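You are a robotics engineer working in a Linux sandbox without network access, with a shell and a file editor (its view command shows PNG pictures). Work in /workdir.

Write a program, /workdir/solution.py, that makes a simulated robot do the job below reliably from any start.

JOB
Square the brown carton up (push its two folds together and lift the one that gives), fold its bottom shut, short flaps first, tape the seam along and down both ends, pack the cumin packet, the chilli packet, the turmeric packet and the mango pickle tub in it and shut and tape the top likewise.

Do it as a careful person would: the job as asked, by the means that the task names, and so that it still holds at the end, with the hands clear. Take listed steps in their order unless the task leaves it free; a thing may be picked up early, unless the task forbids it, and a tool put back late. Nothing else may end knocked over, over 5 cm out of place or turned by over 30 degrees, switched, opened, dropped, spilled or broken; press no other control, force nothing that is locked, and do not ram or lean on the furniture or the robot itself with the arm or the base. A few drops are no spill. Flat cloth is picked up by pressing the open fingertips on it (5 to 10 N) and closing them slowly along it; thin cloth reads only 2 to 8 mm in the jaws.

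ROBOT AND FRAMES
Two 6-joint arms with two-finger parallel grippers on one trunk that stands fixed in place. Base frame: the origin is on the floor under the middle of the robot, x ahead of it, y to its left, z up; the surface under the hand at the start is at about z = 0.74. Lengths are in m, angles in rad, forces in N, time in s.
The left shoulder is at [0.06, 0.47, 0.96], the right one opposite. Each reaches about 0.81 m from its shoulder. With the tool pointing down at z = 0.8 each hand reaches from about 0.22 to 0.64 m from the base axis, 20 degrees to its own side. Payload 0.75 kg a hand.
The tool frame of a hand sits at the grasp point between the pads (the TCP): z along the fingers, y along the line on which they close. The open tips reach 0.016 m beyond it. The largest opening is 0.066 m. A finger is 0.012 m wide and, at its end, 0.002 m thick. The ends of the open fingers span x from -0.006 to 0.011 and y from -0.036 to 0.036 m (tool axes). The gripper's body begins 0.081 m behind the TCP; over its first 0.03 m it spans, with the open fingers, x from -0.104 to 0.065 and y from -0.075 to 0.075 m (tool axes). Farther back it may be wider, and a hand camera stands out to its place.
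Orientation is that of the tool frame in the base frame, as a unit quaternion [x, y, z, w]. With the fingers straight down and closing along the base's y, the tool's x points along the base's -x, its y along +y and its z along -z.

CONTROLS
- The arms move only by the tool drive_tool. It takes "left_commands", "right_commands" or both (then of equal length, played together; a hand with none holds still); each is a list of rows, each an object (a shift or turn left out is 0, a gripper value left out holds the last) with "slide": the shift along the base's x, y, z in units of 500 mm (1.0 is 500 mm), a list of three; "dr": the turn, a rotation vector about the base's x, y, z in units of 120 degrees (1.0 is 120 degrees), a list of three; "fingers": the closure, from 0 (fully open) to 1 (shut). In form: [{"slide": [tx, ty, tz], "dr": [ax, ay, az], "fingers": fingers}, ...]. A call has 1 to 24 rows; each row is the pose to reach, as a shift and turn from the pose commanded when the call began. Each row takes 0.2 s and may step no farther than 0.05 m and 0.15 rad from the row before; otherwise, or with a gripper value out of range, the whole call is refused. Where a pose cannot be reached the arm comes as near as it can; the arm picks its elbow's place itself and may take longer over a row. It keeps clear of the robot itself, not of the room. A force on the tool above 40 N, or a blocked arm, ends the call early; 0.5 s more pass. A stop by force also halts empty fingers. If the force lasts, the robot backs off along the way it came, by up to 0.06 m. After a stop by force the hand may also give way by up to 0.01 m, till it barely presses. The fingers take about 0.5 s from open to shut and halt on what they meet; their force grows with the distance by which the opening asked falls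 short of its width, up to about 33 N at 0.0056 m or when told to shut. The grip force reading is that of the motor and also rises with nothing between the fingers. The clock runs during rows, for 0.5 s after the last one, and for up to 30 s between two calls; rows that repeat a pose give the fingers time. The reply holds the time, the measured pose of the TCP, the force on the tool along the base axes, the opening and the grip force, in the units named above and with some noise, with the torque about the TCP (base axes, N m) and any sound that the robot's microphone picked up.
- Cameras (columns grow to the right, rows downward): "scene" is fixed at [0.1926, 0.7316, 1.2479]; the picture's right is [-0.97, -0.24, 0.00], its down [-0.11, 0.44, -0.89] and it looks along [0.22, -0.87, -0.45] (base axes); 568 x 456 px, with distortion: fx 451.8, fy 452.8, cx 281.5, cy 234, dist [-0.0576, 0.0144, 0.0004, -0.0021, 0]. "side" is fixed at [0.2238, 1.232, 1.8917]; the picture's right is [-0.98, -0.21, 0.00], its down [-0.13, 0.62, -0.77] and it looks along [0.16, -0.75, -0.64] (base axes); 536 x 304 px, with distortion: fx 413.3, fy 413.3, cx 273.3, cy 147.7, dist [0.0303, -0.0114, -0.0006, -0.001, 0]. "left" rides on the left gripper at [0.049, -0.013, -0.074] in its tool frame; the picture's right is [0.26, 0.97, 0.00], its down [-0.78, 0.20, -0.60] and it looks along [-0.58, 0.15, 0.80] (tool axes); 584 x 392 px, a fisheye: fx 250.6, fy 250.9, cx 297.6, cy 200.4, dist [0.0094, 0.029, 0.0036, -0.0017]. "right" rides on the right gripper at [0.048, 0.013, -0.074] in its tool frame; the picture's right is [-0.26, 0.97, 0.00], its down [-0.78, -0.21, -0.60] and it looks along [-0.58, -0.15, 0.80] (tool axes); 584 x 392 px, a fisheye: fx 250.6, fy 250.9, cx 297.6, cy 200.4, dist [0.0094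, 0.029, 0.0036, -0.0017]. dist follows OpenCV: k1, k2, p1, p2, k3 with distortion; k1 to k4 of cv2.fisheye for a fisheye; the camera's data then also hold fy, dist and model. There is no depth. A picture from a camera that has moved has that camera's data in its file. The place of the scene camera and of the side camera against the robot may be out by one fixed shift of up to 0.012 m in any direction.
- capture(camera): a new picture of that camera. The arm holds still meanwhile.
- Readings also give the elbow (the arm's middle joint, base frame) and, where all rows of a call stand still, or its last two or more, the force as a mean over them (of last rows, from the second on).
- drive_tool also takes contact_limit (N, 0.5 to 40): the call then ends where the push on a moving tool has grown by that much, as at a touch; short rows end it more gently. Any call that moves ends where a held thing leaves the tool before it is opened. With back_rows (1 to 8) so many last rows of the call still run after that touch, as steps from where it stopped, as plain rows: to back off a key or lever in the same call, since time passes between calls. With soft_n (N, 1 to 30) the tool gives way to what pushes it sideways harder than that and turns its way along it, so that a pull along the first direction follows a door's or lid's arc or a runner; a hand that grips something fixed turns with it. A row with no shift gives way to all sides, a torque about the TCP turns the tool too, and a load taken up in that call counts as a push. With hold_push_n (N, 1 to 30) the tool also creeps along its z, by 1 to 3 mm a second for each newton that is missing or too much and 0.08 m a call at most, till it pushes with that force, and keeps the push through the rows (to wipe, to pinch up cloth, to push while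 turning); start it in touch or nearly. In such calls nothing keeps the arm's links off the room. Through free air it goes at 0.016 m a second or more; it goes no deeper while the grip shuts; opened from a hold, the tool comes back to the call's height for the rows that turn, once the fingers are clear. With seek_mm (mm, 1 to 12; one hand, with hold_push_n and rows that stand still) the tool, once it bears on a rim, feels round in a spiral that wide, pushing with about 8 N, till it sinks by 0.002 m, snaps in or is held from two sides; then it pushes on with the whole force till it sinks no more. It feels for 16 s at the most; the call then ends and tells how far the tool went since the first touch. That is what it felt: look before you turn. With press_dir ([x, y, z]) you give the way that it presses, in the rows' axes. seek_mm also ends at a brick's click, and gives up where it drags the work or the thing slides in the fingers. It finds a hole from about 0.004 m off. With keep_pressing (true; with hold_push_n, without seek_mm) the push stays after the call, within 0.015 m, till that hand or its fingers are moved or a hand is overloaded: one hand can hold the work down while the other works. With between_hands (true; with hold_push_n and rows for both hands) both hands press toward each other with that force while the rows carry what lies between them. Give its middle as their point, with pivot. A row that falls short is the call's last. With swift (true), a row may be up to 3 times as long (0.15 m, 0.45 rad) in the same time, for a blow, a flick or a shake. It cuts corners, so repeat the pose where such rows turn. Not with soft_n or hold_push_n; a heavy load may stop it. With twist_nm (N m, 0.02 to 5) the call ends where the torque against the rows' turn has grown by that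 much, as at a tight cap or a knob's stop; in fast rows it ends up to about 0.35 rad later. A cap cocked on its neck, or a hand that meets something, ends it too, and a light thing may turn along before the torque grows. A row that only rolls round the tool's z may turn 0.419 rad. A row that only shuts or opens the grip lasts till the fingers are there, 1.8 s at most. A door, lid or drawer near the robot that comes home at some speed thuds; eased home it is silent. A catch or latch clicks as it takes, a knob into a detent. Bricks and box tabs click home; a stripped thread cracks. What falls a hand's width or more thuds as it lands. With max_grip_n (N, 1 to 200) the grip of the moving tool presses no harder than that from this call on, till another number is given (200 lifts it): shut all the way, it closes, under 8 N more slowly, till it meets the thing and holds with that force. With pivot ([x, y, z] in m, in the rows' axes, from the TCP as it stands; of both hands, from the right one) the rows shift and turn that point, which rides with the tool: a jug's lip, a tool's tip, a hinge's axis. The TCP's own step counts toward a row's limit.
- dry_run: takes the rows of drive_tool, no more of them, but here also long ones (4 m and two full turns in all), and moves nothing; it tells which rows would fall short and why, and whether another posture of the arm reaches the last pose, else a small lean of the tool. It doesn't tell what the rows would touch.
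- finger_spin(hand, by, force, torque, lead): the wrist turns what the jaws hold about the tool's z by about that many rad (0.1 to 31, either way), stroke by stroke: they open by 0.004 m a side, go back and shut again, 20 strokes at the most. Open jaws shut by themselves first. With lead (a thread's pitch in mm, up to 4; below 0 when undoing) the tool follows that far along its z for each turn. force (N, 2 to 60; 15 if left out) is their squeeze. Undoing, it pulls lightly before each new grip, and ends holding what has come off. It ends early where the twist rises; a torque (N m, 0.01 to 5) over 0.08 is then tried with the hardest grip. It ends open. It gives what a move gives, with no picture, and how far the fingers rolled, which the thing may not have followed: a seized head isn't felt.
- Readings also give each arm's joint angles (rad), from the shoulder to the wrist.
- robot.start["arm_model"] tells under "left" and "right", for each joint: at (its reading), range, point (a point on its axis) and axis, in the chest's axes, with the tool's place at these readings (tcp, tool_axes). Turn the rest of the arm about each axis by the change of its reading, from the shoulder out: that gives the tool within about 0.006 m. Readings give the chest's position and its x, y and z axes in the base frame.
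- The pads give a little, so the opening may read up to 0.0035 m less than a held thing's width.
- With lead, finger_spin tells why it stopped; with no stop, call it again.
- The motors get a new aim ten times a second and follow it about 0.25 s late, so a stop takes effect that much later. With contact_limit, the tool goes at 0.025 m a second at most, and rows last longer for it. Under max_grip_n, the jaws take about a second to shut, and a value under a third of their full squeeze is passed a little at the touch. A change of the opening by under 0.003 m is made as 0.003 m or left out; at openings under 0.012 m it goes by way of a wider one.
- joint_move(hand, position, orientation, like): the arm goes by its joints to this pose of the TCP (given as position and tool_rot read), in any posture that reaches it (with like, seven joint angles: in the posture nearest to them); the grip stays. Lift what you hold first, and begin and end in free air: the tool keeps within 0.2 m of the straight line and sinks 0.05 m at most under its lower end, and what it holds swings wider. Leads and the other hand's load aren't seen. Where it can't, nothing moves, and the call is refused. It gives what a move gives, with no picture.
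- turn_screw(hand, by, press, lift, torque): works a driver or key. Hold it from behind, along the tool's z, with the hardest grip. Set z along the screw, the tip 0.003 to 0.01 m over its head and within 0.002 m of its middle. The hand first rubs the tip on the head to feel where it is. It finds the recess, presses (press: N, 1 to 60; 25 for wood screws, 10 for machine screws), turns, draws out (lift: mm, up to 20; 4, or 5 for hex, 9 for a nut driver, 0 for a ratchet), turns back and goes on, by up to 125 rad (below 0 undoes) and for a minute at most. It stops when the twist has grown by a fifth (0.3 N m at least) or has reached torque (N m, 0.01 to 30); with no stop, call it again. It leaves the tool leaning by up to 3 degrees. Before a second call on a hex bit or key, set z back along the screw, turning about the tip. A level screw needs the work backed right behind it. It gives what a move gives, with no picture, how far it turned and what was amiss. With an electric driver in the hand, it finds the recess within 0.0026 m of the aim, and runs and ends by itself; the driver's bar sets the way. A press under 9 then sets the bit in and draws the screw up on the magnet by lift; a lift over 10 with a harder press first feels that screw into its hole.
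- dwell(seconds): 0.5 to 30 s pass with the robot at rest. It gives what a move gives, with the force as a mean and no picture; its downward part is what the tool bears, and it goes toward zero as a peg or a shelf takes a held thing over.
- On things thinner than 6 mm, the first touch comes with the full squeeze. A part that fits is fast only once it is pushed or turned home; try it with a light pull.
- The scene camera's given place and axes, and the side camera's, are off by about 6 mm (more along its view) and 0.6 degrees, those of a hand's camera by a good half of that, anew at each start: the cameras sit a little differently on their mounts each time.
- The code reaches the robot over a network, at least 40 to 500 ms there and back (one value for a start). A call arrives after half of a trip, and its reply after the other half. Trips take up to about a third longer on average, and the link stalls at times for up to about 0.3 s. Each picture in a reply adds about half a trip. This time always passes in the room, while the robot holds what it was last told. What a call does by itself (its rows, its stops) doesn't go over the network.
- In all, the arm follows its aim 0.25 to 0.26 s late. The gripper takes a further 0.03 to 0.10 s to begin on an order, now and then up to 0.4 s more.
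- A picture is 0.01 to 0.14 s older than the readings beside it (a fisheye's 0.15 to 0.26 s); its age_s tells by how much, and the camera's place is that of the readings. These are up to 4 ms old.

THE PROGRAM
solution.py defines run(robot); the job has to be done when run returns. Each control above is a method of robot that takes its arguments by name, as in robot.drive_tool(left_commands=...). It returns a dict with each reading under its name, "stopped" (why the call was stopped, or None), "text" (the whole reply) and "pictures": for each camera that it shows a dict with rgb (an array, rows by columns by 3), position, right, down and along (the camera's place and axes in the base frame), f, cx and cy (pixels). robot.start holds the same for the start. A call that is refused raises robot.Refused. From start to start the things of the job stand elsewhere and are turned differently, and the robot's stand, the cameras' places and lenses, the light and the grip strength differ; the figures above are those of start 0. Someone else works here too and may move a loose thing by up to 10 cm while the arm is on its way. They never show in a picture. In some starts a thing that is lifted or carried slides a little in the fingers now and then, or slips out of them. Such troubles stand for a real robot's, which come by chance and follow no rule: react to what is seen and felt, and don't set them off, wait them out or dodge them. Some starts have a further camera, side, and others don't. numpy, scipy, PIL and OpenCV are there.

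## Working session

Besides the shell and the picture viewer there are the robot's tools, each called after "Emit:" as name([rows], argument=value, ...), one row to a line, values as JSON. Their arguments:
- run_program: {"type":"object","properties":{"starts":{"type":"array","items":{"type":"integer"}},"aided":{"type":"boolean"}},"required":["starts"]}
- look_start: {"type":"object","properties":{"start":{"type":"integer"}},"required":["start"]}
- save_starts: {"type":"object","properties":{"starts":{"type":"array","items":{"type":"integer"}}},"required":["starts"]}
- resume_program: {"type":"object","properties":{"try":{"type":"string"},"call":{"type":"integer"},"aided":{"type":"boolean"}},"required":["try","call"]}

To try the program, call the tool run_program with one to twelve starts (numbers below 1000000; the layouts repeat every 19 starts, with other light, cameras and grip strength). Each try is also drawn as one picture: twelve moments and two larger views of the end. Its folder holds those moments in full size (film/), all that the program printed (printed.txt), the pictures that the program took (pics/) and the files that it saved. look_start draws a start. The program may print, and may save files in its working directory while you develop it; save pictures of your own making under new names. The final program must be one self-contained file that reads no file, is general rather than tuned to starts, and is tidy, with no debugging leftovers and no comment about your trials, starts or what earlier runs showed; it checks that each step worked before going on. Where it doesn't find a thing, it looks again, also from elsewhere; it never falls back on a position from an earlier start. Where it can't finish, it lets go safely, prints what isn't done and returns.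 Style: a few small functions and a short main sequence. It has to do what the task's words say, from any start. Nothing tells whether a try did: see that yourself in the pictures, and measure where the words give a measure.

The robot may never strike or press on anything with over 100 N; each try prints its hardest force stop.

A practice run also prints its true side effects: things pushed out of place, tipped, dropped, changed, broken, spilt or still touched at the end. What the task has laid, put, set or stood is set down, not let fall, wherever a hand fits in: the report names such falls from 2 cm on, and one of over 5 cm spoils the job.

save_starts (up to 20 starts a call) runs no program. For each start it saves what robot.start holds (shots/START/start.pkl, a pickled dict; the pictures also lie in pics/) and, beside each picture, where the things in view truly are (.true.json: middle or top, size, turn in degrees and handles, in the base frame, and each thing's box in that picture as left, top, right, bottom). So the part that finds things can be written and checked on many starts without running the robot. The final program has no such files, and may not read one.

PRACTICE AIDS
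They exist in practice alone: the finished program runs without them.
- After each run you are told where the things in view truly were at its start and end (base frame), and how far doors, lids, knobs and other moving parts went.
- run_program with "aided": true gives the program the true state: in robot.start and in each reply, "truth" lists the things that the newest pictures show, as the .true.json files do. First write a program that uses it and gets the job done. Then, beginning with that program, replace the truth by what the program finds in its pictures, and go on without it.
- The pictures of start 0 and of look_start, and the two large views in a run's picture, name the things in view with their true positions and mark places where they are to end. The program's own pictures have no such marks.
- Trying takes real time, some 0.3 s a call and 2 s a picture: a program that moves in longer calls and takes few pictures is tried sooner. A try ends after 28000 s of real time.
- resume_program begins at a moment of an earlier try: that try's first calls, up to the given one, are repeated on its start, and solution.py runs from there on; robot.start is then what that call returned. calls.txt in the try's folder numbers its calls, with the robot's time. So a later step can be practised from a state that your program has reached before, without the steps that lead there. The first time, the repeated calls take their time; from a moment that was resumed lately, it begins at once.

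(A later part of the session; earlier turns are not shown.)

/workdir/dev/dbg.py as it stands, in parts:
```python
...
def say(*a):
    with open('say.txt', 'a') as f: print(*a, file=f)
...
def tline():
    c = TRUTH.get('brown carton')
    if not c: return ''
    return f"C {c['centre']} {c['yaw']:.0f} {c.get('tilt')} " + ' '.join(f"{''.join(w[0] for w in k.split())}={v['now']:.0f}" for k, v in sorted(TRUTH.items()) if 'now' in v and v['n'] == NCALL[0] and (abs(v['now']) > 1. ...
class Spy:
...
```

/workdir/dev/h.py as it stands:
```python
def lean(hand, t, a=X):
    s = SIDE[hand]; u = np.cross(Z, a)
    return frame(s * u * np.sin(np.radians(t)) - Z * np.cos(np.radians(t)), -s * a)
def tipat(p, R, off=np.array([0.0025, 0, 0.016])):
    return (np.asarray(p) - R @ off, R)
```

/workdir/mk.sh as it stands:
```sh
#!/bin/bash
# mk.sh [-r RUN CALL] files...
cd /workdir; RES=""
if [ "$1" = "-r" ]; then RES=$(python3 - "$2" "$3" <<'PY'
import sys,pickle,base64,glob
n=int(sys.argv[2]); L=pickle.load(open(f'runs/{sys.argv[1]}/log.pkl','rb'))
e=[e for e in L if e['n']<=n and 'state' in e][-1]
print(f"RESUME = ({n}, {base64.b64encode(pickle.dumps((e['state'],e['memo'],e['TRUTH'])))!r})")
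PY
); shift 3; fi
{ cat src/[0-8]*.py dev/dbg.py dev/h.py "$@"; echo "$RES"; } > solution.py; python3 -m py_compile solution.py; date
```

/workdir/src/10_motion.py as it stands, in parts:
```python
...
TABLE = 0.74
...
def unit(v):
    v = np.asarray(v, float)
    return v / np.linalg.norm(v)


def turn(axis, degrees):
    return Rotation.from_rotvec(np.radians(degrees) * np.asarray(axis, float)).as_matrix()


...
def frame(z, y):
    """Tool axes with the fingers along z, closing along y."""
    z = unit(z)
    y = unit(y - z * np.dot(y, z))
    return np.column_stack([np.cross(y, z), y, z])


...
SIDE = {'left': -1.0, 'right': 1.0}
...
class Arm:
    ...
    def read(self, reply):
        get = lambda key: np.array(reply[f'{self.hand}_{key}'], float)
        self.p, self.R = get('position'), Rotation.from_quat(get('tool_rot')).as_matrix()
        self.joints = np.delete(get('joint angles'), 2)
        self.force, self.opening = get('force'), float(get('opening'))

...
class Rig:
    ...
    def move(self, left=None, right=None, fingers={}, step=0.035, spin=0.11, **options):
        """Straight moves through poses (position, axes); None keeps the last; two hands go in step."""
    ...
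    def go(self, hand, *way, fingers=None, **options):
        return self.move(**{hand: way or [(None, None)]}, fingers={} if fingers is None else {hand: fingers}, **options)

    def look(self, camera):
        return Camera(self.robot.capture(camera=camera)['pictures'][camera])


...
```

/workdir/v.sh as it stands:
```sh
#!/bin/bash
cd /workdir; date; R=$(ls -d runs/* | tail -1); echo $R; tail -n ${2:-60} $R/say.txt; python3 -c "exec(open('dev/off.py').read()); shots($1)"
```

```bash
cd /workdir && cat > dev/e8.py <<'EOF'
def cpos():
    c = np.array(TRUTH['brown carton']['centre']); c[2] = TABLE; return c
def drag(rig, goal):
    for _ in range(3):
        c = cpos(); yaw = TRUTH['brown carton']['yaw'] + 90; d = goal - c
        if np.linalg.norm(d) < 0.008 and abs(yaw) < 3: return
        def poses(c, yaw, dz):
            a = turn(Z, yaw) @ X; u = np.cross(Z, a)
            return [tipat(c + u * 0.05 + Z * (0.008 + dz), lean('left', 20, a))], [tipat(c - u * 0.10 + Z * (0.012 + dz), lean('right', 20, a))]
        rig.move(*poses(c, yaw, 0.06), fingers={'left': 0.3, 'right': 0.3})
        rig.move(*poses(c, yaw, 0.012))
        rig.move(*poses(c, yaw, -0.006), free=False, step=0.01)
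        rig.move(*poses(goal + unit(d) * 0.004, 0, -0.006), free=False, step=0.012, spin=0.05)
        rig.move(*poses(goal, 0, 0.04), free=False)
def vee(c, alpha, t, w, b, out=0.0, down=0.0):
    """right hand: lower fingertip on the right wall, b from the fold"""
    a, t = np.radians(alpha), np.radians(t)
    tip = c + np.array([0, -0.105 - (0.15 - b) * np.cos(a) - out * np.sin(a), 0.003 + (0.15 - b) * np.sin(a) - out * np.cos(a) - down])
    R = frame(Y * np.sin(t) - Z * np.cos(t), Y)
    return tip - R @ [0.0025, -w / 2, 0.016], R
def trial(rig):
    gy = TRUTH['blue tape gun']['centre'][1]
    drag(rig, np.array([0.335, gy + 0.36, TABLE]))
    c = cpos(); w = 0.046; t = 25
    RL = lean('left', 45); tip = np.array([0.008, 0, 0.016])
    pl = c + [0, 0.105 + 0.014, 0.0]
    def right(dy, dz):
        p, R = vee(c, 0, t, w, 0); return p + [0, dy, dz - 0.003], R
    rig.move([tipat(pl + Z * 0.07, RL, tip), tipat(pl + Z * 0.014, RL, tip)], [right(-0.014, 0.08), right(-0.014, 0.014)], fingers={'left': 0.2, 'right': 1 - w / 0.066})
    rig.move([tipat(pl + Z * 0.003, RL, tip)], [right(-0.014, 0.003)], free=False, step=0.01)
    rig.look('right')
    pl = pl - Y * 0.013 + Z * 0.002
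    rig.move([tipat(pl, RL, tip)], [right(0.008, 0.003)], free=False, step=0.005)
    for al, b in ((6, 0.008), (14, 0.008), (30, 0.006), (55, 0.008), (75, 0.016)):
        rig.go('right', vee(c, al, t, w, b, 0.003), free=False, step=0.01)
    B = lambda al: (w * np.sin(np.radians(t)) - 0.002) / np.sin(np.radians(al))
    arc = lambda als: [vee(c, al, t, w, B(al), 0.003, 0.003) for al in als]
    rig.go('right', *arc([85, 95]), free=False, step=0.01); rig.look('scene')
    rig.go('left', tipat(pl + [0, 0.07, 0.01], RL, tip), tipat(pl + [0, 0.16, 0.12], RL, tip), ([0.33, 0.36, 0.95], None))
    for top in (130, 150, 165):
        rig.go('right', *arc(np.arange(100, top + 1, 5)), free=False, step=0.012); rig.look('scene')
        rig.go('right', *arc(np.arange(top, 99, -5)), free=False, step=0.02)
        if top < 165: rig.go('right', *arc([90, 80, 70]), free=False, step=0.01); rig.go('right', *arc([80, 90]), free=False, step=0.01)
    p, R = rig.arm['right'].aim
    rig.go('right', (p + [0, -0.06, 0.06], R)); rig.robot.dwell(seconds=4); rig.go('right'); rig.look('scene')
EOF
./mk.sh dev/e8.py
```

```text
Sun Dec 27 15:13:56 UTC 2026
```

Emit:
run_program(starts=[1], aided=true)

```text
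start 1: the program ran to its end; ended at 73 s after 39 calls; force stops 1, the hardest at 40 N; side effects: none; picture: runs/013_start1/film.png
truly, at the start (base frame, m): brown carton middle [0.385, 0.07, 0.742], turned -90.0 degrees; cumin packet middle [0.585, 0.12, 0.758], turned -87.0 degrees; brown carton inside top [0.34, 0.07, 0.818], turned -90.0 degrees; chilli packet middle [0.585, 0.037, 0.758], turned -89.0 degrees; turmeric packet middle [0.585, -0.047, 0.758], turned -93.0 degrees; mango pickle tub middle [0.578, -0.144, 0.774], turned -76.0 degrees; brown carton back bottom flap middle [0.296, -0.08, 0.751], turned to 0.0 degrees (shut 90.0, open 0.0); brown carton back wall middle [0.385, -0.08, 0.751], turned to 178.0 degrees (shut 90.0, open 0.0); brown carton right bottom flap middle [0.3, -0.11, 0.744], turned to -0.0 degrees (shut 90.0, open 0.0); brown carton right wall middle [0.385, -0.11, 0.744], turned to 2.0 degrees (shut 90.0, open 0.0); brown carton back top flap middle [0.474, -0.08, 0.751], turned to 0.0 degrees (shut 90.0, open 0.0); blue tape gun middle [0.419, -0.267, 0.769], turned 0.0 degrees; brown carton front bottom flap middle [0.296, 0.07, 0.742], turned to 0.0 degrees (shut 90.0, open 0.0); brown carton left bottom flap middle [0.3, 0.1, 0.748], turned to 0.0 degrees (shut 90.0, open 0.0); brown carton left wall middle [0.385, 0.1, 0.748], turned to 2.0 degrees (shut 90.0, open 0.0); brown carton front top flap middle [0.474, 0.07, 0.742], turned to 0.0 degrees (shut 90.0, open 0.0)
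truly, at the end (base frame, m): cumin packet middle [0.585, 0.12, 0.758], turned -87.0 degrees; brown carton inside top [0.425, 0.454, 0.078], turned -85.0 degrees; chilli packet middle [0.585, 0.037, 0.758], turned -89.0 degrees; turmeric packet middle [0.585, -0.047, 0.758], turned -93.0 degrees; mango pickle tub middle [0.578, -0.144, 0.774], turned -76.0 degrees; blue tape gun middle [0.419, -0.267, 0.769], turned 0.0 degrees
truly, parts that move: brown carton back bottom flap turns from 90 (shut) to 0 (open) degrees: 0 at the start, 0 to 0 on the way, 0 at the end; brown carton back wall turns from 90 (shut) to 0 (open) degrees: 178 at the start, 178 to 178 on the way, 178 at the end; brown carton right bottom flap turns from 90 (shut) to 0 (open) degrees: -0 at the start, -0 to -0 on the way, -0 at the end; brown carton right wall turns from 90 (shut) to 0 (open) degrees: 2 at the start, 2 to 2 on the way, 2 at the end; brown carton back top flap turns from 90 (shut) to 0 (open) degrees: 0 at the start, 0 to 0 on the way, 0 at the end; brown carton front bottom flap turns from 90 (shut) to 0 (open) degrees: 0 at the start, 0 to 0.1 on the way, 0.1 at the end; brown carton left bottom flap turns from 90 (shut) to 0 (open) degrees: 0 at the start, 0 to 0 on the way, 0 at the end; brown carton left wall turns from 90 (shut) to 0 (open) degrees: 2 at the start, 2 to 2 on the way, 2 at the end
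```

```bash
cd /workdir && ./v.sh "cols=3,scale=1.0,gain=1.3"
```

```text
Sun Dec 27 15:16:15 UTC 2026
runs/013_start1
#1 4s L [0.385,0.123,0.824] e[1,-0,-1] 0d F[-7,5,2] o46 R [0.385,-0.033,0.828] e[-1,0,1] 0d F[-9,-8,2] o46 C [0.385, 0.07, 0.742] -90 0 lw=2 
#2 5s L [0.385,0.123,0.776] e[-3,1,-1] 0d F[-0,2,3] o46 R [0.385,-0.033,0.78] e[0,-1,-2] 1d F[-1,0,4] o46 C [0.385, 0.07, 0.742] -90 0 lw=2 
#3 6s L [0.385,0.123,0.758] e[1,-1,10] 1d F[-14,13,24] o46 R [0.385,-0.033,0.762] e[3,1,13] 1d F[-6,-10,19] o47 C [0.386, 0.07, 0.742] -90 0 lw=2 
#4 8s L [0.331,0.148,0.758] e[11,-3,11] 2d F[7,-4,4] o45 R [0.331,-0.008,0.762] e[19,-2,14] 3d F[9,4,5] o45 C [0.348, 0.091, 0.742] -88 0 lw=2 
#5 9s L [0.335,0.146,0.804] e[4,-1,2] 0d F[-0,-0,-6] o46 R [0.335,-0.01,0.808] e[2,0,1] 0d F[-1,-0,-6] o46 C [0.343, 0.091, 0.742] -89 0 lw=2 
#6 10s L [0.342,0.144,0.824] e[3,-3,1] 0d F[-0,-0,-6] o46 R [0.345,-0.012,0.828] e[2,0,-1] 0d F[-0,1,-6] o46 C [0.343, 0.091, 0.742] -89 0 lw=2 
#7 11s L [0.342,0.144,0.776] e[-2,3,-1] 0d F[1,-1,3] o46 R [0.345,-0.012,0.78] e[-1,-0,1] 0d F[1,1,4] o46 C [0.343, 0.091, 0.742] -89 0 lw=2 
#8 12s L [0.342,0.144,0.758] e[-1,3,10] 1d F[-12,14,28] o45 R [0.345,-0.012,0.762] e[0,2,13] 1d F[-9,-14,21] o47 C [0.344, 0.091, 0.742] -89 0 lw=2 
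#9 14s L [0.331,0.147,0.758] e[12,-0,10] 2d F[8,-1,5] o46 R [0.331,-0.009,0.762] e[14,-1,14] 2d F[8,3,5] o46 C [0.345, 0.091, 0.742] -89 0 lw=2 
#10 15s L [0.335,0.146,0.804] e[4,-0,1] 0d F[0,0,-6] o46 R [0.335,-0.01,0.808] e[4,0,-0] 0d F[-0,-0,-6] o46 C [0.342, 0.091, 0.742] -89 0 lw=2 
#11 19s L [0.342,0.216,0.771] e[2,-1,1] 0d F[-4,2,4] o53 R [0.344,-0.164,0.778] e[-0,-0,0] 1d F[1,1,4] o46 C [0.342, 0.091, 0.742] -89 0 lw=2 
#12 20s L [0.342,0.216,0.76] e[1,-1,0] 0d F[-3,1,5] o53 R [0.344,-0.164,0.767] e[2,-1,1] 1d F[0,-2,8] o46 C [0.342, 0.091, 0.742] -89 0 lw=2 
#14 23s L [0.342,0.203,0.759] e[3,3,1] 1d F[-7,8,8] o53 R [0.344,-0.142,0.767] e[5,-8,1] 2d F[-10,-17,12] o47 C [0.343, 0.087, 0.742] -90 0 lw=2 
#15 24s R [0.344,-0.141,0.779] e[5,-8,-6] 1d F[3,-5,-8] o47 C [0.344, 0.087, 0.743] -90 1 lw=2 
#16 25s R [0.344,-0.138,0.799] e[6,-10,-5] 2d F[1,-7,-6] o47 C [0.344, 0.088, 0.749] -90 4 lw=2 
#17 27s R [0.344,-0.126,0.837] e[9,-13,-5] 2d F[-0,-11,-7] o47 C [0.346, 0.089, 0.762] -89 11 lw=2 
#18 29s R [0.344,-0.084,0.882] e[14,-10,2] 2d F[0,-10,-1] o48 C [0.348, 0.096, 0.786] -89 25 lw=2 
#19 31s R [0.344,-0.037,0.896] e[29,-20,9] 3d F[-8,-28,13] o49 C [0.355, 0.107, 0.797] -87 32 lw=2 
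#20 33s R [0.344,0.009,0.896] e[43,-58,15] 4d F[6,5,4] o47 C [0.363, 0.114, 0.799] -86 33 lw=2 stopped in row 4 (right hand): the force on the tool passed its limit at 40 N (the readings are from after the stop); the commanded pose is now the measured one
#22 36s L [0.33,0.36,0.95] e[14,14,3] 4d F[-0,1,-5] o53 C [0.363, 0.114, 0.799] -86 33 lw=2 
#23 38s R [0.344,0.08,0.864] e[27,-102,51] 4d F[0,0,0] o45 C [0.363, 0.114, 0.799] -86 33 lw=2 stopped in row 3 (right hand): the held thing left the tool; the commanded pose is now the measured one
#25 42s R [0.344,0.02,0.895] e[3,3,11] 2d F[9,13,-1] o45 C [0.47, 0.458, 0.002] -85 0  heard: thud
#26 44s R [0.344,-0.048,0.887] e[2,3,12] 2d F[7,11,-2] o45 C [0.47, 0.458, 0.002] -85 0  
#27 46s R [0.344,-0.003,0.897] e[3,3,13] 2d F[-7,-10,-0] o45 C [0.47, 0.458, 0.002] -85 0  
#28 49s R [0.344,0.098,0.824] e[3,3,16] 2d F[-9,-15,2] o45 C [0.47, 0.458, 0.002] -85 0  
#30 53s R [0.344,0.02,0.895] e[2,3,13] 2d F[8,12,-2] o45 C [0.47, 0.458, 0.002] -85 0  
#31 55s R [0.344,-0.048,0.887] e[2,3,13] 2d F[7,10,-2] o45 C [0.47, 0.458, 0.002] -85 0  
#32 57s R [0.344,-0.003,0.897] e[3,3,14] 2d F[-6,-10,-0] o45 C [0.47, 0.458, 0.002] -85 0  
#33 62s R [0.344,0.079,0.789] e[0,3,11] 2d F[9,17,-5] o45 C [0.47, 0.458, 0.002] -85 0  
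#35 66s R [0.344,0.02,0.895] e[1,3,12] 2d F[9,13,-2] o45 C [0.47, 0.458, 0.002] -85 0  
#36 67s R [0.344,-0.04,0.955] e[2,4,15] 2d F[9,10,-0] o45 C [0.47, 0.458, 0.002] -85 0  
#38 73s R [0.344,-0.04,0.955] e[-0,-1,11] 1d F[1,3,3] o45 C [0.47, 0.458, 0.002] -85 0  
```

View /workdir/tmp/a.png

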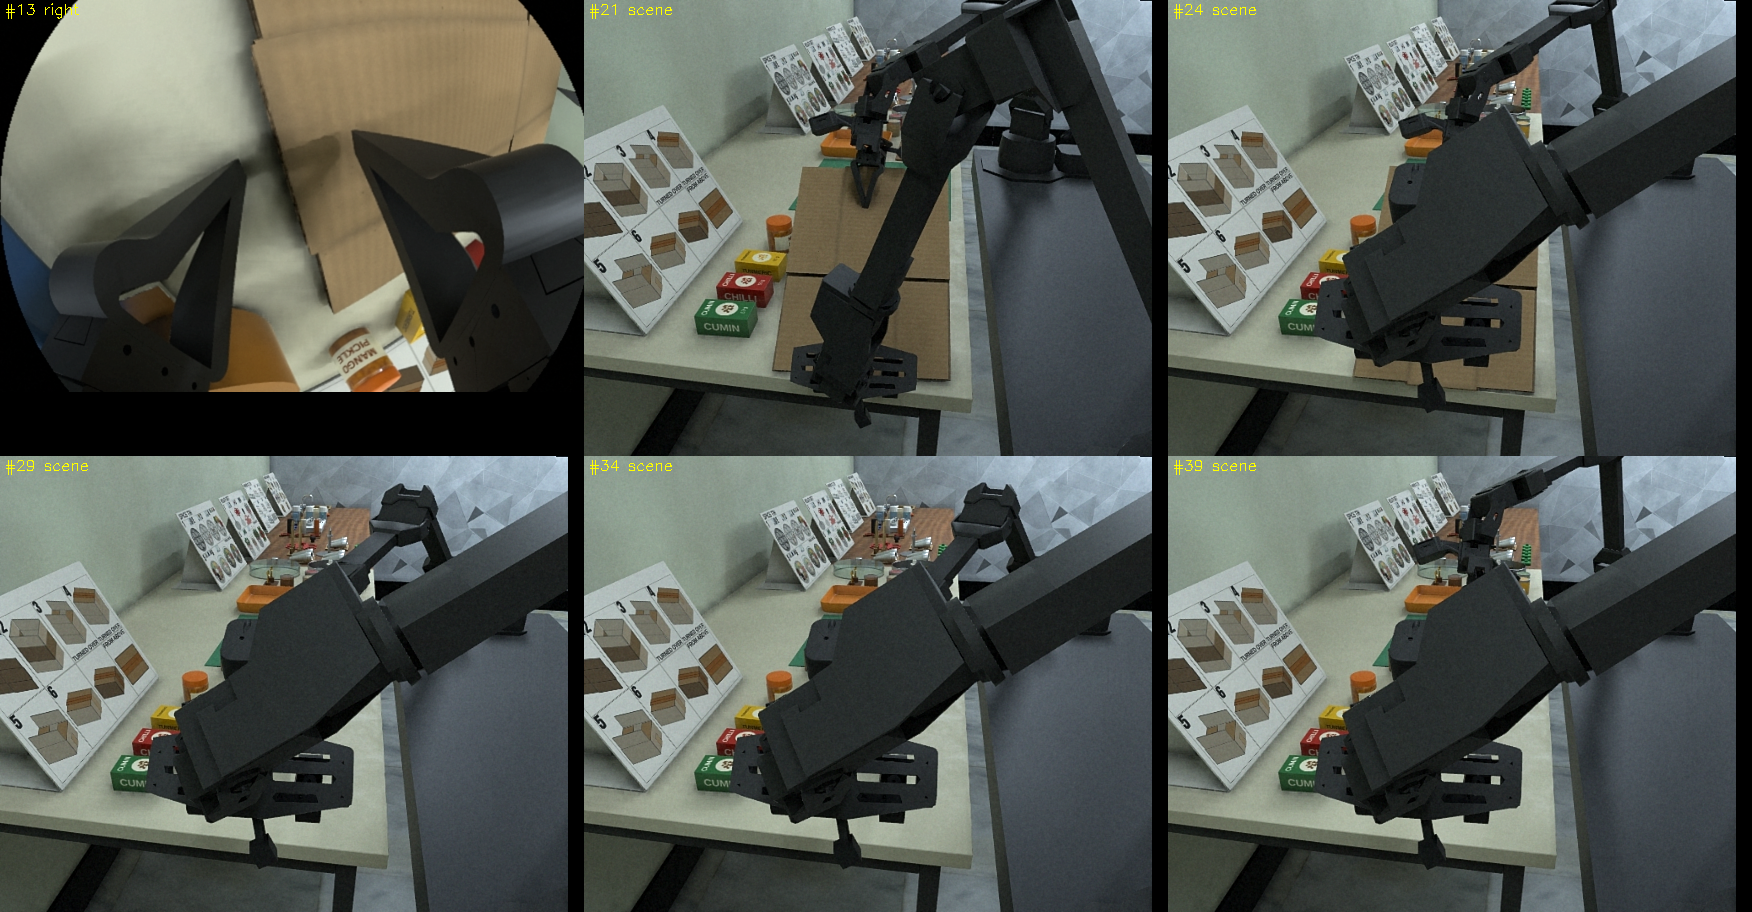

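```bash
cd /workdir && cat runs/006_start1/say.txt 2>/dev/null | tail -22 || true; ls runs/006_start1
```

```text
#1 4s L [0.385,0.118,0.786] e[-1,1,-2] 1d F[-2,0,3] o46 R [0.385,-0.088,0.79] e[-1,-0,-1] 0d F[1,2,4] o46 C [0.385, 0.07, 0.742] -90 0 lw=2 
#2 5s L [0.385,0.118,0.77] e[-2,1,-0] 1d F[-5,6,6] o46 R [0.385,-0.088,0.774] e[-0,-1,0] 0d F[-2,-2,9] o46 C [0.385, 0.07, 0.742] -90 0 lw=2 
#3 6s L [0.385,0.118,0.758] e[2,-1,10] 1d F[-12,12,24] o47 R [0.385,-0.088,0.762] e[1,-0,12] 1d F[-15,-18,27] o47 C [0.385, 0.07, 0.742] -90 0 lw=2 
#4 8s L [0.335,0.133,0.758] e[13,-2,11] 3d F[8,-4,4] o45 R [0.335,-0.073,0.762] e[20,-1,14] 3d F[9,2,7] o45 C [0.35, 0.084, 0.742] -88 0 lw=2 
#6 10s L [0.335,0.133,0.826] e[3,-3,3] 1d F[-0,-0,-6] o46 R [0.335,-0.073,0.85] e[1,1,0] 0d F[-0,-1,-6] o46 C [0.346, 0.084, 0.742] -89 0 lw=2 
#7 12s L [0.346,0.213,0.769] e[1,-0,-1] 0d F[-5,2,5] o53 R [0.346,-0.193,0.77] e[-1,-3,-2] 1d F[2,1,3] o46 C [0.346, 0.084, 0.742] -89 0 lw=2 
#8 14s L [0.346,0.213,0.757] e[1,0,2] 0d F[-6,6,13] o52 R [0.346,-0.193,0.758] e[1,-2,4] 0d F[-8,-14,21] o47 C [0.346, 0.084, 0.742] -89 0 lw=2 
#11 16s L [0.346,0.201,0.757] e[4,10,2] 1d F[4,-2,-3] o53 R [0.346,-0.178,0.758] e[7,-11,4] 1d F[3,3,-0] o46 C [0.346, 0.084, 0.742] -89 0 lw=2 stopped in row 3 (right hand): the force on the tool passed its limit at 40 N (the readings are from after the stop); the commanded pose is now the measured one
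#12 18s L [0.346,0.201,0.757] e[9,6,4] 2d F[1,7,4] o53 R [0.346,-0.165,0.758] e[12,-8,6] 2d F[-4,-12,8] o46 C [0.347, 0.09, 0.742] -89 0 lw=2 
#15 20s R [0.346,-0.165,0.773] e[11,-9,3] 2d F[2,-7,-8] o46 C [0.347, 0.09, 0.745] -89 2 lw=2 
#16 21s R [0.346,-0.161,0.793] e[12,-11,4] 2d F[-0,-10,-8] o46 C [0.347, 0.09, 0.751] -89 5 lw=2 
#18 24s R [0.346,-0.146,0.83] e[18,-20,3] 2d F[-0,-16,-4] o46 C [0.347, 0.092, 0.762] -89 11 lw=2 
#19 26s R [0.346,-0.102,0.873] e[15,-5,15] 2d F[-0,-9,-1] o46 C [0.35, 0.09, 0.742] -89 0 lw=56 
#21 28s R [0.346,-0.056,0.888] e[14,2,22] 3d F[-4,-11,10] o46 C [0.35, 0.089, 0.742] -89 0 lw=79 
#22 30s R [0.346,-0.021,0.888] e[12,5,26] 3d F[-4,-9,10] o46 C [0.35, 0.083, 0.742] -90 0 lw=96 
#24 31s R [0.346,0.001,0.886] e[12,1,24] 3d F[-7,-16,12] o46 C [0.35, 0.083, 0.742] -90 0 lw=104 
#25 33s R [0.346,-0.111,0.914] e[3,4,10] 1d F[6,8,-2] o46 C [0.346, 0.078, 0.742] -90 0 lw=45 
#27 40s R [0.346,-0.111,0.914] e[-1,0,5] 1d F[2,4,1] o46 C [0.346, 0.078, 0.742] -90 0 lw=45 
calls.txt
film
film.png
log.pkl
pics
printed.txt
say.txt
solution.py
```

```bash
cd /workdir && python3 - <<'EOF'
s=open('dev/e8.py').read()
open('dev/h2.py','w').write(s[:s.index('def vee')].replace("-0.006), free","-0.001), free").replace("0, -0.006)","0, -0.001)").replace("unit(d) * 0.004","unit(d) * 0.008").replace("< 0.008 and","< 0.012 and"))
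EOF
cat > dev/e9.py <<'EOF'
def edge_pose(hand, kind, t, w, fold, gap, z):
    """pose whose lowest fingertip corner is at height z and whose pushing tip is gap outside the fold"""
    s = SIDE[hand]
    R = lean(hand, t) if kind == 'a' else frame(s * Y * np.sin(np.radians(t)) - Z * np.cos(np.radians(t)), Y)
    C = np.array([[x, y, 0.016] for x in (-0.006, 0.011) for y in (-w / 2 - 0.003, -w / 2, w / 2, w / 2 + 0.003)]) @ R.T
    low = C[:, 2].min(); near = C[C[:, 2] < low + 0.009]
    return np.array([fold[0], fold[1] - s * gap - s * (s * near[:, 1]).max(), TABLE + z - low]), R
def trial(rig):
    gy = TRUTH['blue tape gun']['centre'][1]
    drag(rig, np.array([0.335, gy + 0.36, TABLE]))
    V = [(('u', 27, 0, 0.002), ('u', 27, 0, 0.005)), (('u', 45, 0, 0.002), ('u', 15, 0, 0.005)), (('u', 45, 0, 0.002), ('u', 45, 0, 0.010)),
         (('a', 17, 0.0, 0.002), ('a', 17, 0.0, 0.005)), (('u', 13, 0.066, 0.002), ('u', 13, 0.066, 0.005)), (('a', 45, 0.05, 0.002), ('a', 28, 0.046, 0.009))]
    for vl, vr in V:
        c = cpos(); say('---', vl, vr)
        L = lambda gap, dz=0: [edge_pose('left', *vl[:3], c + Y * 0.105, gap, vl[3] + dz)]
        Rr = lambda gap, dz=0: [edge_pose('right', *vr[:3], c - Y * 0.255, gap, vr[3] + dz)]
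        rig.move(L(0.012, 0.04), Rr(0.012, 0.05), fingers={'left': 1 - vl[2] / 0.066, 'right': 1 - vr[2] / 0.066})
        rig.move(L(0.012, 0.01) + L(0.0, 0.003), Rr(0.012, 0.01) + Rr(0.008), step=0.01)
        rig.move(L(0.0), Rr(-0.008), free=False, step=0.005)
        for push in (0.01, 0.018, 0.026):
            rig.go('right', *Rr(-push, 0.035), free=False, step=0.01)
            if TRUTH['left wall']['now'] > 4: break
        rig.go('right', *Rr(-0.006, 0.002), free=False, step=0.015)
        rig.move(L(0.012, 0.003) + L(0.012, 0.04), Rr(0.012, 0.004) + Rr(0.012, 0.05), free=False)
EOF
./mk.sh dev/h2.py dev/e9.py
```

```text
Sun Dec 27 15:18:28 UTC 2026
```

Emit:
run_program(starts=[1,20], aided=true)

```text
start 1: the program ran to its end; ended at 89 s after 53 calls; force stops 1, the hardest at 40 N; side effects: none; picture: runs/014_start1/film.png
truly, at the start (base frame, m): brown carton middle [0.385, 0.07, 0.742], turned -90.0 degrees; cumin packet middle [0.585, 0.12, 0.758], turned -87.0 degrees; brown carton inside top [0.34, 0.07, 0.818], turned -90.0 degrees; chilli packet middle [0.585, 0.037, 0.758], turned -89.0 degrees; turmeric packet middle [0.585, -0.047, 0.758], turned -93.0 degrees; mango pickle tub middle [0.578, -0.144, 0.774], turned -76.0 degrees; brown carton back bottom flap middle [0.296, -0.08, 0.751], turned to 0.0 degrees (shut 90.0, open 0.0); brown carton back wall middle [0.385, -0.08, 0.751], turned to 178.0 degrees (shut 90.0, open 0.0); brown carton right bottom flap middle [0.3, -0.11, 0.744], turned to -0.0 degrees (shut 90.0, open 0.0); brown carton right wall middle [0.385, -0.11, 0.744], turned to 2.0 degrees (shut 90.0, open 0.0); brown carton back top flap middle [0.474, -0.08, 0.751], turned to 0.0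 degrees (shut 90.0, open 0.0); blue tape gun middle [0.419, -0.267, 0.769], turned 0.0 degrees; brown carton front bottom flap middle [0.296, 0.07, 0.742], turned to 0.0 degrees (shut 90.0, open 0.0); brown carton left bottom flap middle [0.3, 0.1, 0.748], turned to 0.0 degrees (shut 90.0, open 0.0); brown carton left wall middle [0.385, 0.1, 0.748], turned to 2.0 degrees (shut 90.0, open 0.0); brown carton front top flap middle [0.474, 0.07, 0.742], turned to 0.0 degrees (shut 90.0, open 0.0)
truly, at the end (base frame, m): brown carton middle [0.353, 0.096, 0.742], turned -90.0 degrees; cumin packet middle [0.585, 0.12, 0.758], turned -87.0 degrees; brown carton inside top [0.308, 0.096, 0.819], turned -90.0 degrees; chilli packet middle [0.585, 0.037, 0.758], turned -89.0 degrees; turmeric packet middle [0.585, -0.047, 0.758], turned -93.0 degrees; mango pickle tub middle [0.578, -0.144, 0.774], turned -76.0 degrees; brown carton left wall middle [0.353, 0.127, 0.748], turned to 2.0 degrees (shut 90.0, open 0.0); brown carton right wall middle [0.353, -0.084, 0.744], turned to 2.0 degrees (shut 90.0, open 0.0); brown carton left bottom flap middle [0.268, 0.126, 0.748], turned to 0.0 degrees (shut 90.0, open 0.0); blue tape gun middle [0.428, -0.26, 0.769], turned 6.0 degrees; brown carton left top flap middle [0.438, 0.127, 0.748], turned to 0.0 degrees (shut 90.0, open 0.0); brown carton right bottom flap middle [0.268, -0.084, 0.744], turned to -0.1 degrees (shut 90.0, open 0.0); brown carton back wall middle [0.353, -0.053, 0.751], turned to 178.0 degrees (shut 90.0, open 0.0); brown carton front bottom flap middle [0.264, 0.096, 0.742], turned to 0.1 degrees (shut 90.0, open 0.0); brown carton right top flap middle [0.438, -0.083, 0.744], turned to -0.1 degrees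 (shut 90.0, open 0.0); brown carton back bottom flap middle [0.264, -0.054, 0.751], turned to 0.1 degrees (shut 90.0, open 0.0)
truly, parts that move: brown carton back bottom flap turns from 90 (shut) to 0 (open) degrees: 0 at the start, 0 to 0.1 on the way, 0.1 at the end; brown carton back wall turns from 90 (shut) to 0 (open) degrees: 178 at the start, 178 to 178 on the way, 178 at the end; brown carton right bottom flap turns from 90 (shut) to 0 (open) degrees: -0 at the start, -0.1 to -0 on the way, -0.1 at the end; brown carton right wall turns from 90 (shut) to 0 (open) degrees: 2 at the start, 2 to 2 on the way, 2 at the end; brown carton back top flap turns from 90 (shut) to 0 (open) degrees: 0 at the start, 0 to 0.1 on the way, 0.1 at the end; brown carton front bottom flap turns from 90 (shut) to 0 (open) degrees: 0 at the start, 0 to 0.1 on the way, 0.1 at the end; brown carton left bottom flap turns from 90 (shut) to 0 (open) degrees: 0 at the start, 0 to 0 on the way, 0 at the end; brown carton left wall turns from 90 (shut) to 0 (open) degrees: 2 at the start, 2 to 2.1 on the way, 2 at the end

start 20: the program ran to its end; ended at 81 s after 53 calls; force stops 1, the hardest at 40 N; side effects: none; picture: runs/014_start20/film.png
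truly, at the start (base frame, m): brown carton middle [0.385, 0.07, 0.742], turned -90.0 degrees; cumin packet middle [0.585, 0.12, 0.758], turned -87.0 degrees; brown carton inside top [0.34, 0.07, 0.818], turned -90.0 degrees; chilli packet middle [0.585, 0.037, 0.758], turned -89.0 degrees; turmeric packet middle [0.585, -0.047, 0.758], turned -93.0 degrees; mango pickle tub middle [0.578, -0.144, 0.774], turned -76.0 degrees; brown carton back bottom flap middle [0.296, -0.08, 0.751], turned to 0.0 degrees (shut 90.0, open 0.0); brown carton left bottom flap middle [0.3, 0.1, 0.748], turned to 0.0 degrees (shut 90.0, open 0.0); brown carton back wall middle [0.385, -0.08, 0.751], turned to 178.0 degrees (shut 90.0, open 0.0); brown carton front bottom flap middle [0.296, 0.07, 0.742], turned to 0.0 degrees (shut 90.0, open 0.0); brown carton left wall middle [0.385, 0.1, 0.748], turned to 2.0 degrees (shut 90.0, open 0.0); brown carton back top flap middle [0.474, -0.08, 0.751], turned to 0.0 degrees (shut 90.0, open 0.0); brown carton left top flap middle [0.47, 0.1, 0.748], turned to 0.0 degrees (shut 90.0, open 0.0); blue tape gun middle [0.419, -0.267, 0.769], turned 0.0 degrees; brown carton front top flap middle [0.474, 0.07, 0.742], turned to 0.0 degrees (shut 90.0, open 0.0)
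truly, at the end (base frame, m): brown carton middle [0.342, 0.097, 0.742], turned -91.0 degrees; cumin packet middle [0.585, 0.12, 0.758], turned -87.0 degrees; brown carton inside top [0.297, 0.097, 0.818], turned -91.0 degrees; chilli packet middle [0.585, 0.037, 0.758], turned -89.0 degrees; turmeric packet middle [0.585, -0.047, 0.758], turned -93.0 degrees; mango pickle tub middle [0.578, -0.144, 0.774], turned -76.0 degrees; brown carton left wall middle [0.342, 0.127, 0.748], turned to 2.0 degrees (shut 90.0, open 0.0); brown carton right wall middle [0.339, -0.083, 0.744], turned to 2.0 degrees (shut 90.0, open 0.0); brown carton left bottom flap middle [0.257, 0.128, 0.748], turned to 0.0 degrees (shut 90.0, open 0.0); brown carton back wall middle [0.34, -0.053, 0.751], turned to 178.0 degrees (shut 90.0, open 0.0); brown carton left top flap middle [0.427, 0.126, 0.748], turned to 0.0 degrees (shut 90.0, open 0.0); blue tape gun middle [0.428, -0.259, 0.769], turned 7.0 degrees; brown carton right bottom flap middle [0.254, -0.082, 0.744], turned to -0.0 degrees (shut 90.0, open 0.0); brown carton right top flap middle [0.424, -0.084, 0.744], turned to -0.0 degrees (shut 90.0, open 0.0); brown carton front bottom flap middle [0.253, 0.098, 0.742], turned to 0.1 degrees (shut 90.0, open 0.0); brown carton back bottom flap middle [0.251, -0.052, 0.751], turned to 0.0 degrees (shut 90.0, open 0.0)
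truly, parts that move: brown carton back bottom flap turns from 90 (shut) to 0 (open) degrees: 0 at the start, 0 to 0 on the way, 0 at the end; brown carton left bottom flap turns from 90 (shut) to 0 (open) degrees: 0 at the start, 0 to 0 on the way, 0 at the end; brown carton back wall turns from 90 (shut) to 0 (open) degrees: 178 at the start, 178 to 178 on the way, 178 at the end; brown carton front bottom flap turns from 90 (shut) to 0 (open) degrees: 0 at the start, 0 to 0.1 on the way, 0.1 at the end; brown carton left wall turns from 90 (shut) to 0 (open) degrees: 2 at the start, 2 to 2 on the way, 2 at the end; brown carton back top flap turns from 90 (shut) to 0 (open) degrees: 0 at the start, 0 to 0 on the way, 0 at the end; brown carton left top flap turns from 90 (shut) to 0 (open) degrees: 0 at the start, 0 to 0 on the way, 0 at the end; brown carton front top flap turns from 90 (shut) to 0 (open) degrees: 0 at the start, 0 to 0.1 on the way, 0.1 at the end
```

```bash
cd /workdir && for r in runs/014_start1 runs/014_start20; do echo $r; grep -v "L \[.*R \[" $r/say.txt | cut -c1-200; done; grep -c stopped runs/014*/say.txt
```

```text
runs/014_start1
--- ('u', 27, 0, 0.002) ('u', 27, 0, 0.005)
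#9 19s R [0.339,-0.161,0.796] e[1,-4,-1] 0d F[0,-4,-6] o0 C [0.341, 0.095, 0.752] -88 5 lw=2 
#10 20s R [0.339,-0.153,0.796] e[3,-12,-4] 1d F[-6,-13,4] o0 C [0.342, 0.095, 0.751] -88 5 lw=2 
#11 20s R [0.339,-0.145,0.796] e[7,-19,-6] 1d F[-7,-20,4] o0 C [0.344, 0.097, 0.75] -87 5 lw=2 
#12 22s R [0.339,-0.165,0.763] e[-0,-2,-0] 0d F[2,1,4] o0 C [0.342, 0.096, 0.742] -89 0 lw=2 
--- ('u', 45, 0, 0.002) ('u', 15, 0, 0.005)
#17 30s R [0.342,-0.156,0.796] e[2,-7,-3] 1d F[0,-6,-7] o0 C [0.343, 0.096, 0.751] -88 5 lw=2 
#18 31s R [0.342,-0.148,0.796] e[4,-15,-6] 2d F[-7,-18,2] o0 C [0.344, 0.096, 0.75] -88 5 lw=2 
#19 32s R [0.342,-0.14,0.796] e[7,-21,-7] 3d F[-7,-21,4] o0 C [0.346, 0.097, 0.75] -88 4 lw=2 
#20 33s R [0.342,-0.16,0.763] e[0,-3,-1] 1d F[1,1,4] o0 C [0.344, 0.097, 0.742] -89 0 lw=2 
--- ('u', 45, 0, 0.002) ('u', 45, 0, 0.01)
#25 42s R [0.343,-0.161,0.798] e[4,-0,7] 1d F[7,2,-8] o0 C [0.343, 0.097, 0.742] -89 0 lw=2 
#26 43s R [0.343,-0.153,0.798] e[5,1,8] 2d F[-5,-6,3] o0 C [0.343, 0.097, 0.742] -89 0 lw=2 
#27 44s R [0.343,-0.145,0.798] e[5,0,9] 2d F[-7,-5,3] o0 C [0.343, 0.097, 0.742] -89 0 lw=2 
#28 46s R [0.343,-0.165,0.765] e[2,11,24] 3d F[-7,1,29] o0 C [0.343, 0.097, 0.742] -89 0 lw=2 
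--- ('a', 17, 0.0, 0.002) ('a', 17, 0.0, 0.005)
#33 56s R [0.343,-0.158,0.799] e[1,-3,-0] 1d F[-1,-5,-8] o0 C [0.344, 0.098, 0.752] -89 6 lw=2 
#34 57s R [0.343,-0.15,0.799] e[4,-10,-3] 2d F[-8,-15,4] o0 C [0.345, 0.098, 0.752] -89 6 lw=2 
#35 58s R [0.343,-0.142,0.799] e[6,-16,-5] 2d F[-8,-18,2] o0 C [0.347, 0.1, 0.751] -89 5 lw=2 
#36 60s R [0.343,-0.162,0.766] e[-1,-0,1] 0d F[2,1,3] o0 C [0.345, 0.1, 0.742] -89 0 lw=2 
--- ('u', 13, 0.066, 0.002) ('u', 13, 0.066, 0.005)
#41 70s R [0.345,-0.116,0.804] e[5,-9,-4] 1d F[1,-5,-7] o66 C [0.347, 0.097, 0.752] -90 5 lw=2 
#42 71s R [0.345,-0.108,0.804] e[7,-17,-5] 2d F[-8,-16,2] o66 C [0.347, 0.097, 0.751] -89 5 lw=2 
#43 72s R [0.345,-0.1,0.804] e[10,-23,-7] 3d F[-8,-21,2] o66 C [0.349, 0.099, 0.751] -89 5 lw=2 
#44 73s R [0.345,-0.12,0.771] e[3,-6,-1] 1d F[2,0,3] o66 C [0.347, 0.099, 0.743] -90 0 lw=2 
--- ('a', 45, 0.05, 0.002) ('a', 28, 0.046, 0.009)
#49 84s R [0.347,-0.159,0.803] e[4,-8,-4] 1d F[0,-7,-8] o46 C [0.349, 0.095, 0.752] -91 6 lw=2 
#50 85s R [0.347,-0.151,0.803] e[7,-16,-6] 2d F[-7,-16,3] o46 C [0.35, 0.095, 0.751] -90 5 lw=2 
#51 86s R [0.347,-0.143,0.803] e[11,-22,-7] 3d F[-8,-21,4] o46 C [0.352, 0.096, 0.751] -90 5 lw=2 
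#52 87s R [0.347,-0.163,0.77] e[2,-5,0] 1d F[3,1,4] o46 C [0.353, 0.097, 0.742] -90 0 lw=2 
runs/014_start20
--- ('u', 27, 0, 0.002) ('u', 27, 0, 0.005)
#9 17s R [0.337,-0.159,0.796] e[2,-5,-3] 1d F[-0,-5,-7] o0 C [0.339, 0.096, 0.751] -88 5 lw=2 
#10 18s R [0.337,-0.151,0.796] e[5,-12,-5] 1d F[-7,-16,4] o0 C [0.34, 0.097, 0.751] -88 5 lw=2 
#11 19s R [0.337,-0.143,0.796] e[8,-19,-7] 2d F[-8,-20,5] o0 C [0.342, 0.099, 0.75] -87 5 lw=2 
#12 20s R [0.337,-0.163,0.763] e[-1,-1,-1] 1d F[2,1,4] o0 C [0.339, 0.098, 0.742] -89 0 lw=2 
--- ('u', 45, 0, 0.002) ('u', 15, 0, 0.005)
#17 27s R [0.339,-0.155,0.796] e[3,-7,-2] 1d F[-0,-6,-8] o0 C [0.34, 0.096, 0.751] -88 5 lw=2 
#18 28s R [0.339,-0.147,0.796] e[5,-15,-4] 2d F[-7,-16,2] o0 C [0.342, 0.096, 0.751] -88 5 lw=2 
#19 29s R [0.339,-0.139,0.796] e[8,-21,-7] 2d F[-9,-21,4] o0 C [0.344, 0.098, 0.75] -88 4 lw=2 
#20 30s R [0.339,-0.159,0.763] e[1,-3,-1] 0d F[1,1,4] o0 C [0.342, 0.098, 0.742] -89 0 lw=2 
--- ('u', 45, 0, 0.002) ('u', 45, 0, 0.01)
#25 39s R [0.341,-0.16,0.798] e[2,0,7] 1d F[7,2,-6] o0 C [0.341, 0.098, 0.742] -89 0 lw=2 
#26 40s R [0.341,-0.152,0.798] e[2,1,8] 1d F[-5,-4,5] o0 C [0.341, 0.098, 0.742] -89 0 lw=2 
#27 40s R [0.341,-0.144,0.798] e[3,1,8] 1d F[-5,-5,4] o0 C [0.341, 0.098, 0.742] -89 0 lw=2 
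#28 42s R [0.341,-0.164,0.765] e[3,11,23] 3d F[-8,-0,30] o0 C [0.341, 0.098, 0.742] -89 0 lw=2 
--- ('a', 17, 0.0, 0.002) ('a', 17, 0.0, 0.005)
#33 51s R [0.341,-0.157,0.799] e[1,-3,-1] 0d F[0,-2,-7] o0 C [0.34, 0.099, 0.751] -90 5 lw=2 
#34 52s R [0.341,-0.149,0.799] e[3,-9,-3] 1d F[-7,-12,2] o0 C [0.341, 0.101, 0.751] -90 5 lw=2 
#35 53s R [0.341,-0.141,0.799] e[4,-14,-4] 1d F[-7,-15,3] o0 C [0.343, 0.104, 0.75] -90 5 lw=2 
#36 54s R [0.341,-0.161,0.766] e[-1,-0,0] 0d F[1,2,4] o0 C [0.339, 0.1, 0.742] -90 0 lw=2 
--- ('u', 13, 0.066, 0.002) ('u', 13, 0.066, 0.005)
#41 64s R [0.339,-0.116,0.804] e[3,-7,-3] 1d F[0,-5,-7] o66 C [0.34, 0.1, 0.752] -90 5 lw=2 
#42 65s R [0.339,-0.108,0.804] e[6,-14,-4] 1d F[-7,-16,3] o66 C [0.341, 0.1, 0.751] -90 5 lw=2 
#43 66s R [0.339,-0.1,0.804] e[9,-20,-5] 2d F[-7,-19,3] o66 C [0.342, 0.102, 0.751] -89 5 lw=2 
#44 67s R [0.339,-0.12,0.771] e[1,-3,-0] 0d F[1,1,4] o66 C [0.341, 0.101, 0.743] -90 0 lw=2 
--- ('a', 45, 0.05, 0.002) ('a', 28, 0.046, 0.009)
#49 77s R [0.34,-0.157,0.803] e[1,1,1] 0d F[0,-1,-6] o46 C [0.342, 0.097, 0.742] -91 0 lw=2 
#50 77s R [0.34,-0.149,0.803] e[-0,1,0] 0d F[-6,-6,3] o46 C [0.342, 0.097, 0.742] -91 0 lw=2 
#51 78s R [0.34,-0.141,0.803] e[0,0,0] 0d F[-6,-6,3] o46 C [0.342, 0.097, 0.742] -91 0 lw=2 
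#52 80s R [0.34,-0.161,0.77] e[-2,2,3] 1d F[-1,1,10] o46 C [0.342, 0.097, 0.742] -91 0 lw=2 
runs/014_start1/say.txt:1
runs/014_start20/say.txt:1
```

```bash
cd /workdir && sed -i "s/={v\['now'\]:.0f}/={v['now']:.1f}/" dev/dbg.py && python3 - <<'EOF'
s=open('dev/e9.py').read()
s=s[:s.index('    V = [')]+'''    A, B = ('a', 25, 0.03, 0.0), ('u', 45, 0, 0.004)
    V = [(A, ('a', 40, 0.03, 0.002)), (A, ('a', 40, 0.03, 0.005)), (B, ('u', 38, 0, 0.006)), (B, ('u', 38, 0, 0.008)), (A, ('a', 25, 0.03, 0.004)), (A, ('a', 25, 0.03, 0.007)), (('a', 45, 0.05, 0.0), ('a', 28, 0.046, 0.005))]
    for vl, vr in V:
        c = cpos(); say('---', vl, vr)
        L = lambda gap, dz=0: [edge_pose('left', *vl[:3], c + Y * 0.105, gap, vl[3] + dz)]
        Rr = lambda gap, dz=0: [edge_pose('right', *vr[:3], c - Y * 0.255, gap, vr[3] + dz)]
        rig.move(L(0.012, 0.04), Rr(0.012, 0.05), fingers={'left': 1 - vl[2] / 0.066, 'right': 1 - vr[2] / 0.066})
        rig.move(L(0.012, 0.01) + L(0.002, 0.003), Rr(0.012, 0.01) + Rr(0.008), step=0.01)
        rig.move(L(-0.002), Rr(-0.008), free=False, step=0.005)
        for push, up in ((0.014, 0.025), (0.024, 0.035), (0.032, 0.05), (0.040, 0.07)):
            if rig.go('right', *Rr(-push, up), free=False, step=0.01) or TRUTH['left wall']['now'] > 4 or TRUTH['brown carton']['tilt'] < 1: break
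        rig.go('right', *Rr(-0.012, 0.02), *Rr(0.0, 0.012), free=False, step=0.015)
        rig.move(L(0.014, 0.004) + L(0.012, 0.04), Rr(0.016, 0.012) + Rr(0.012, 0.05), free=False)
'''
open('dev/e9.py','w').write(s)
EOF
./mk.sh dev/h2.py dev/e9.py
```

```text
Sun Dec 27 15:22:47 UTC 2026
```

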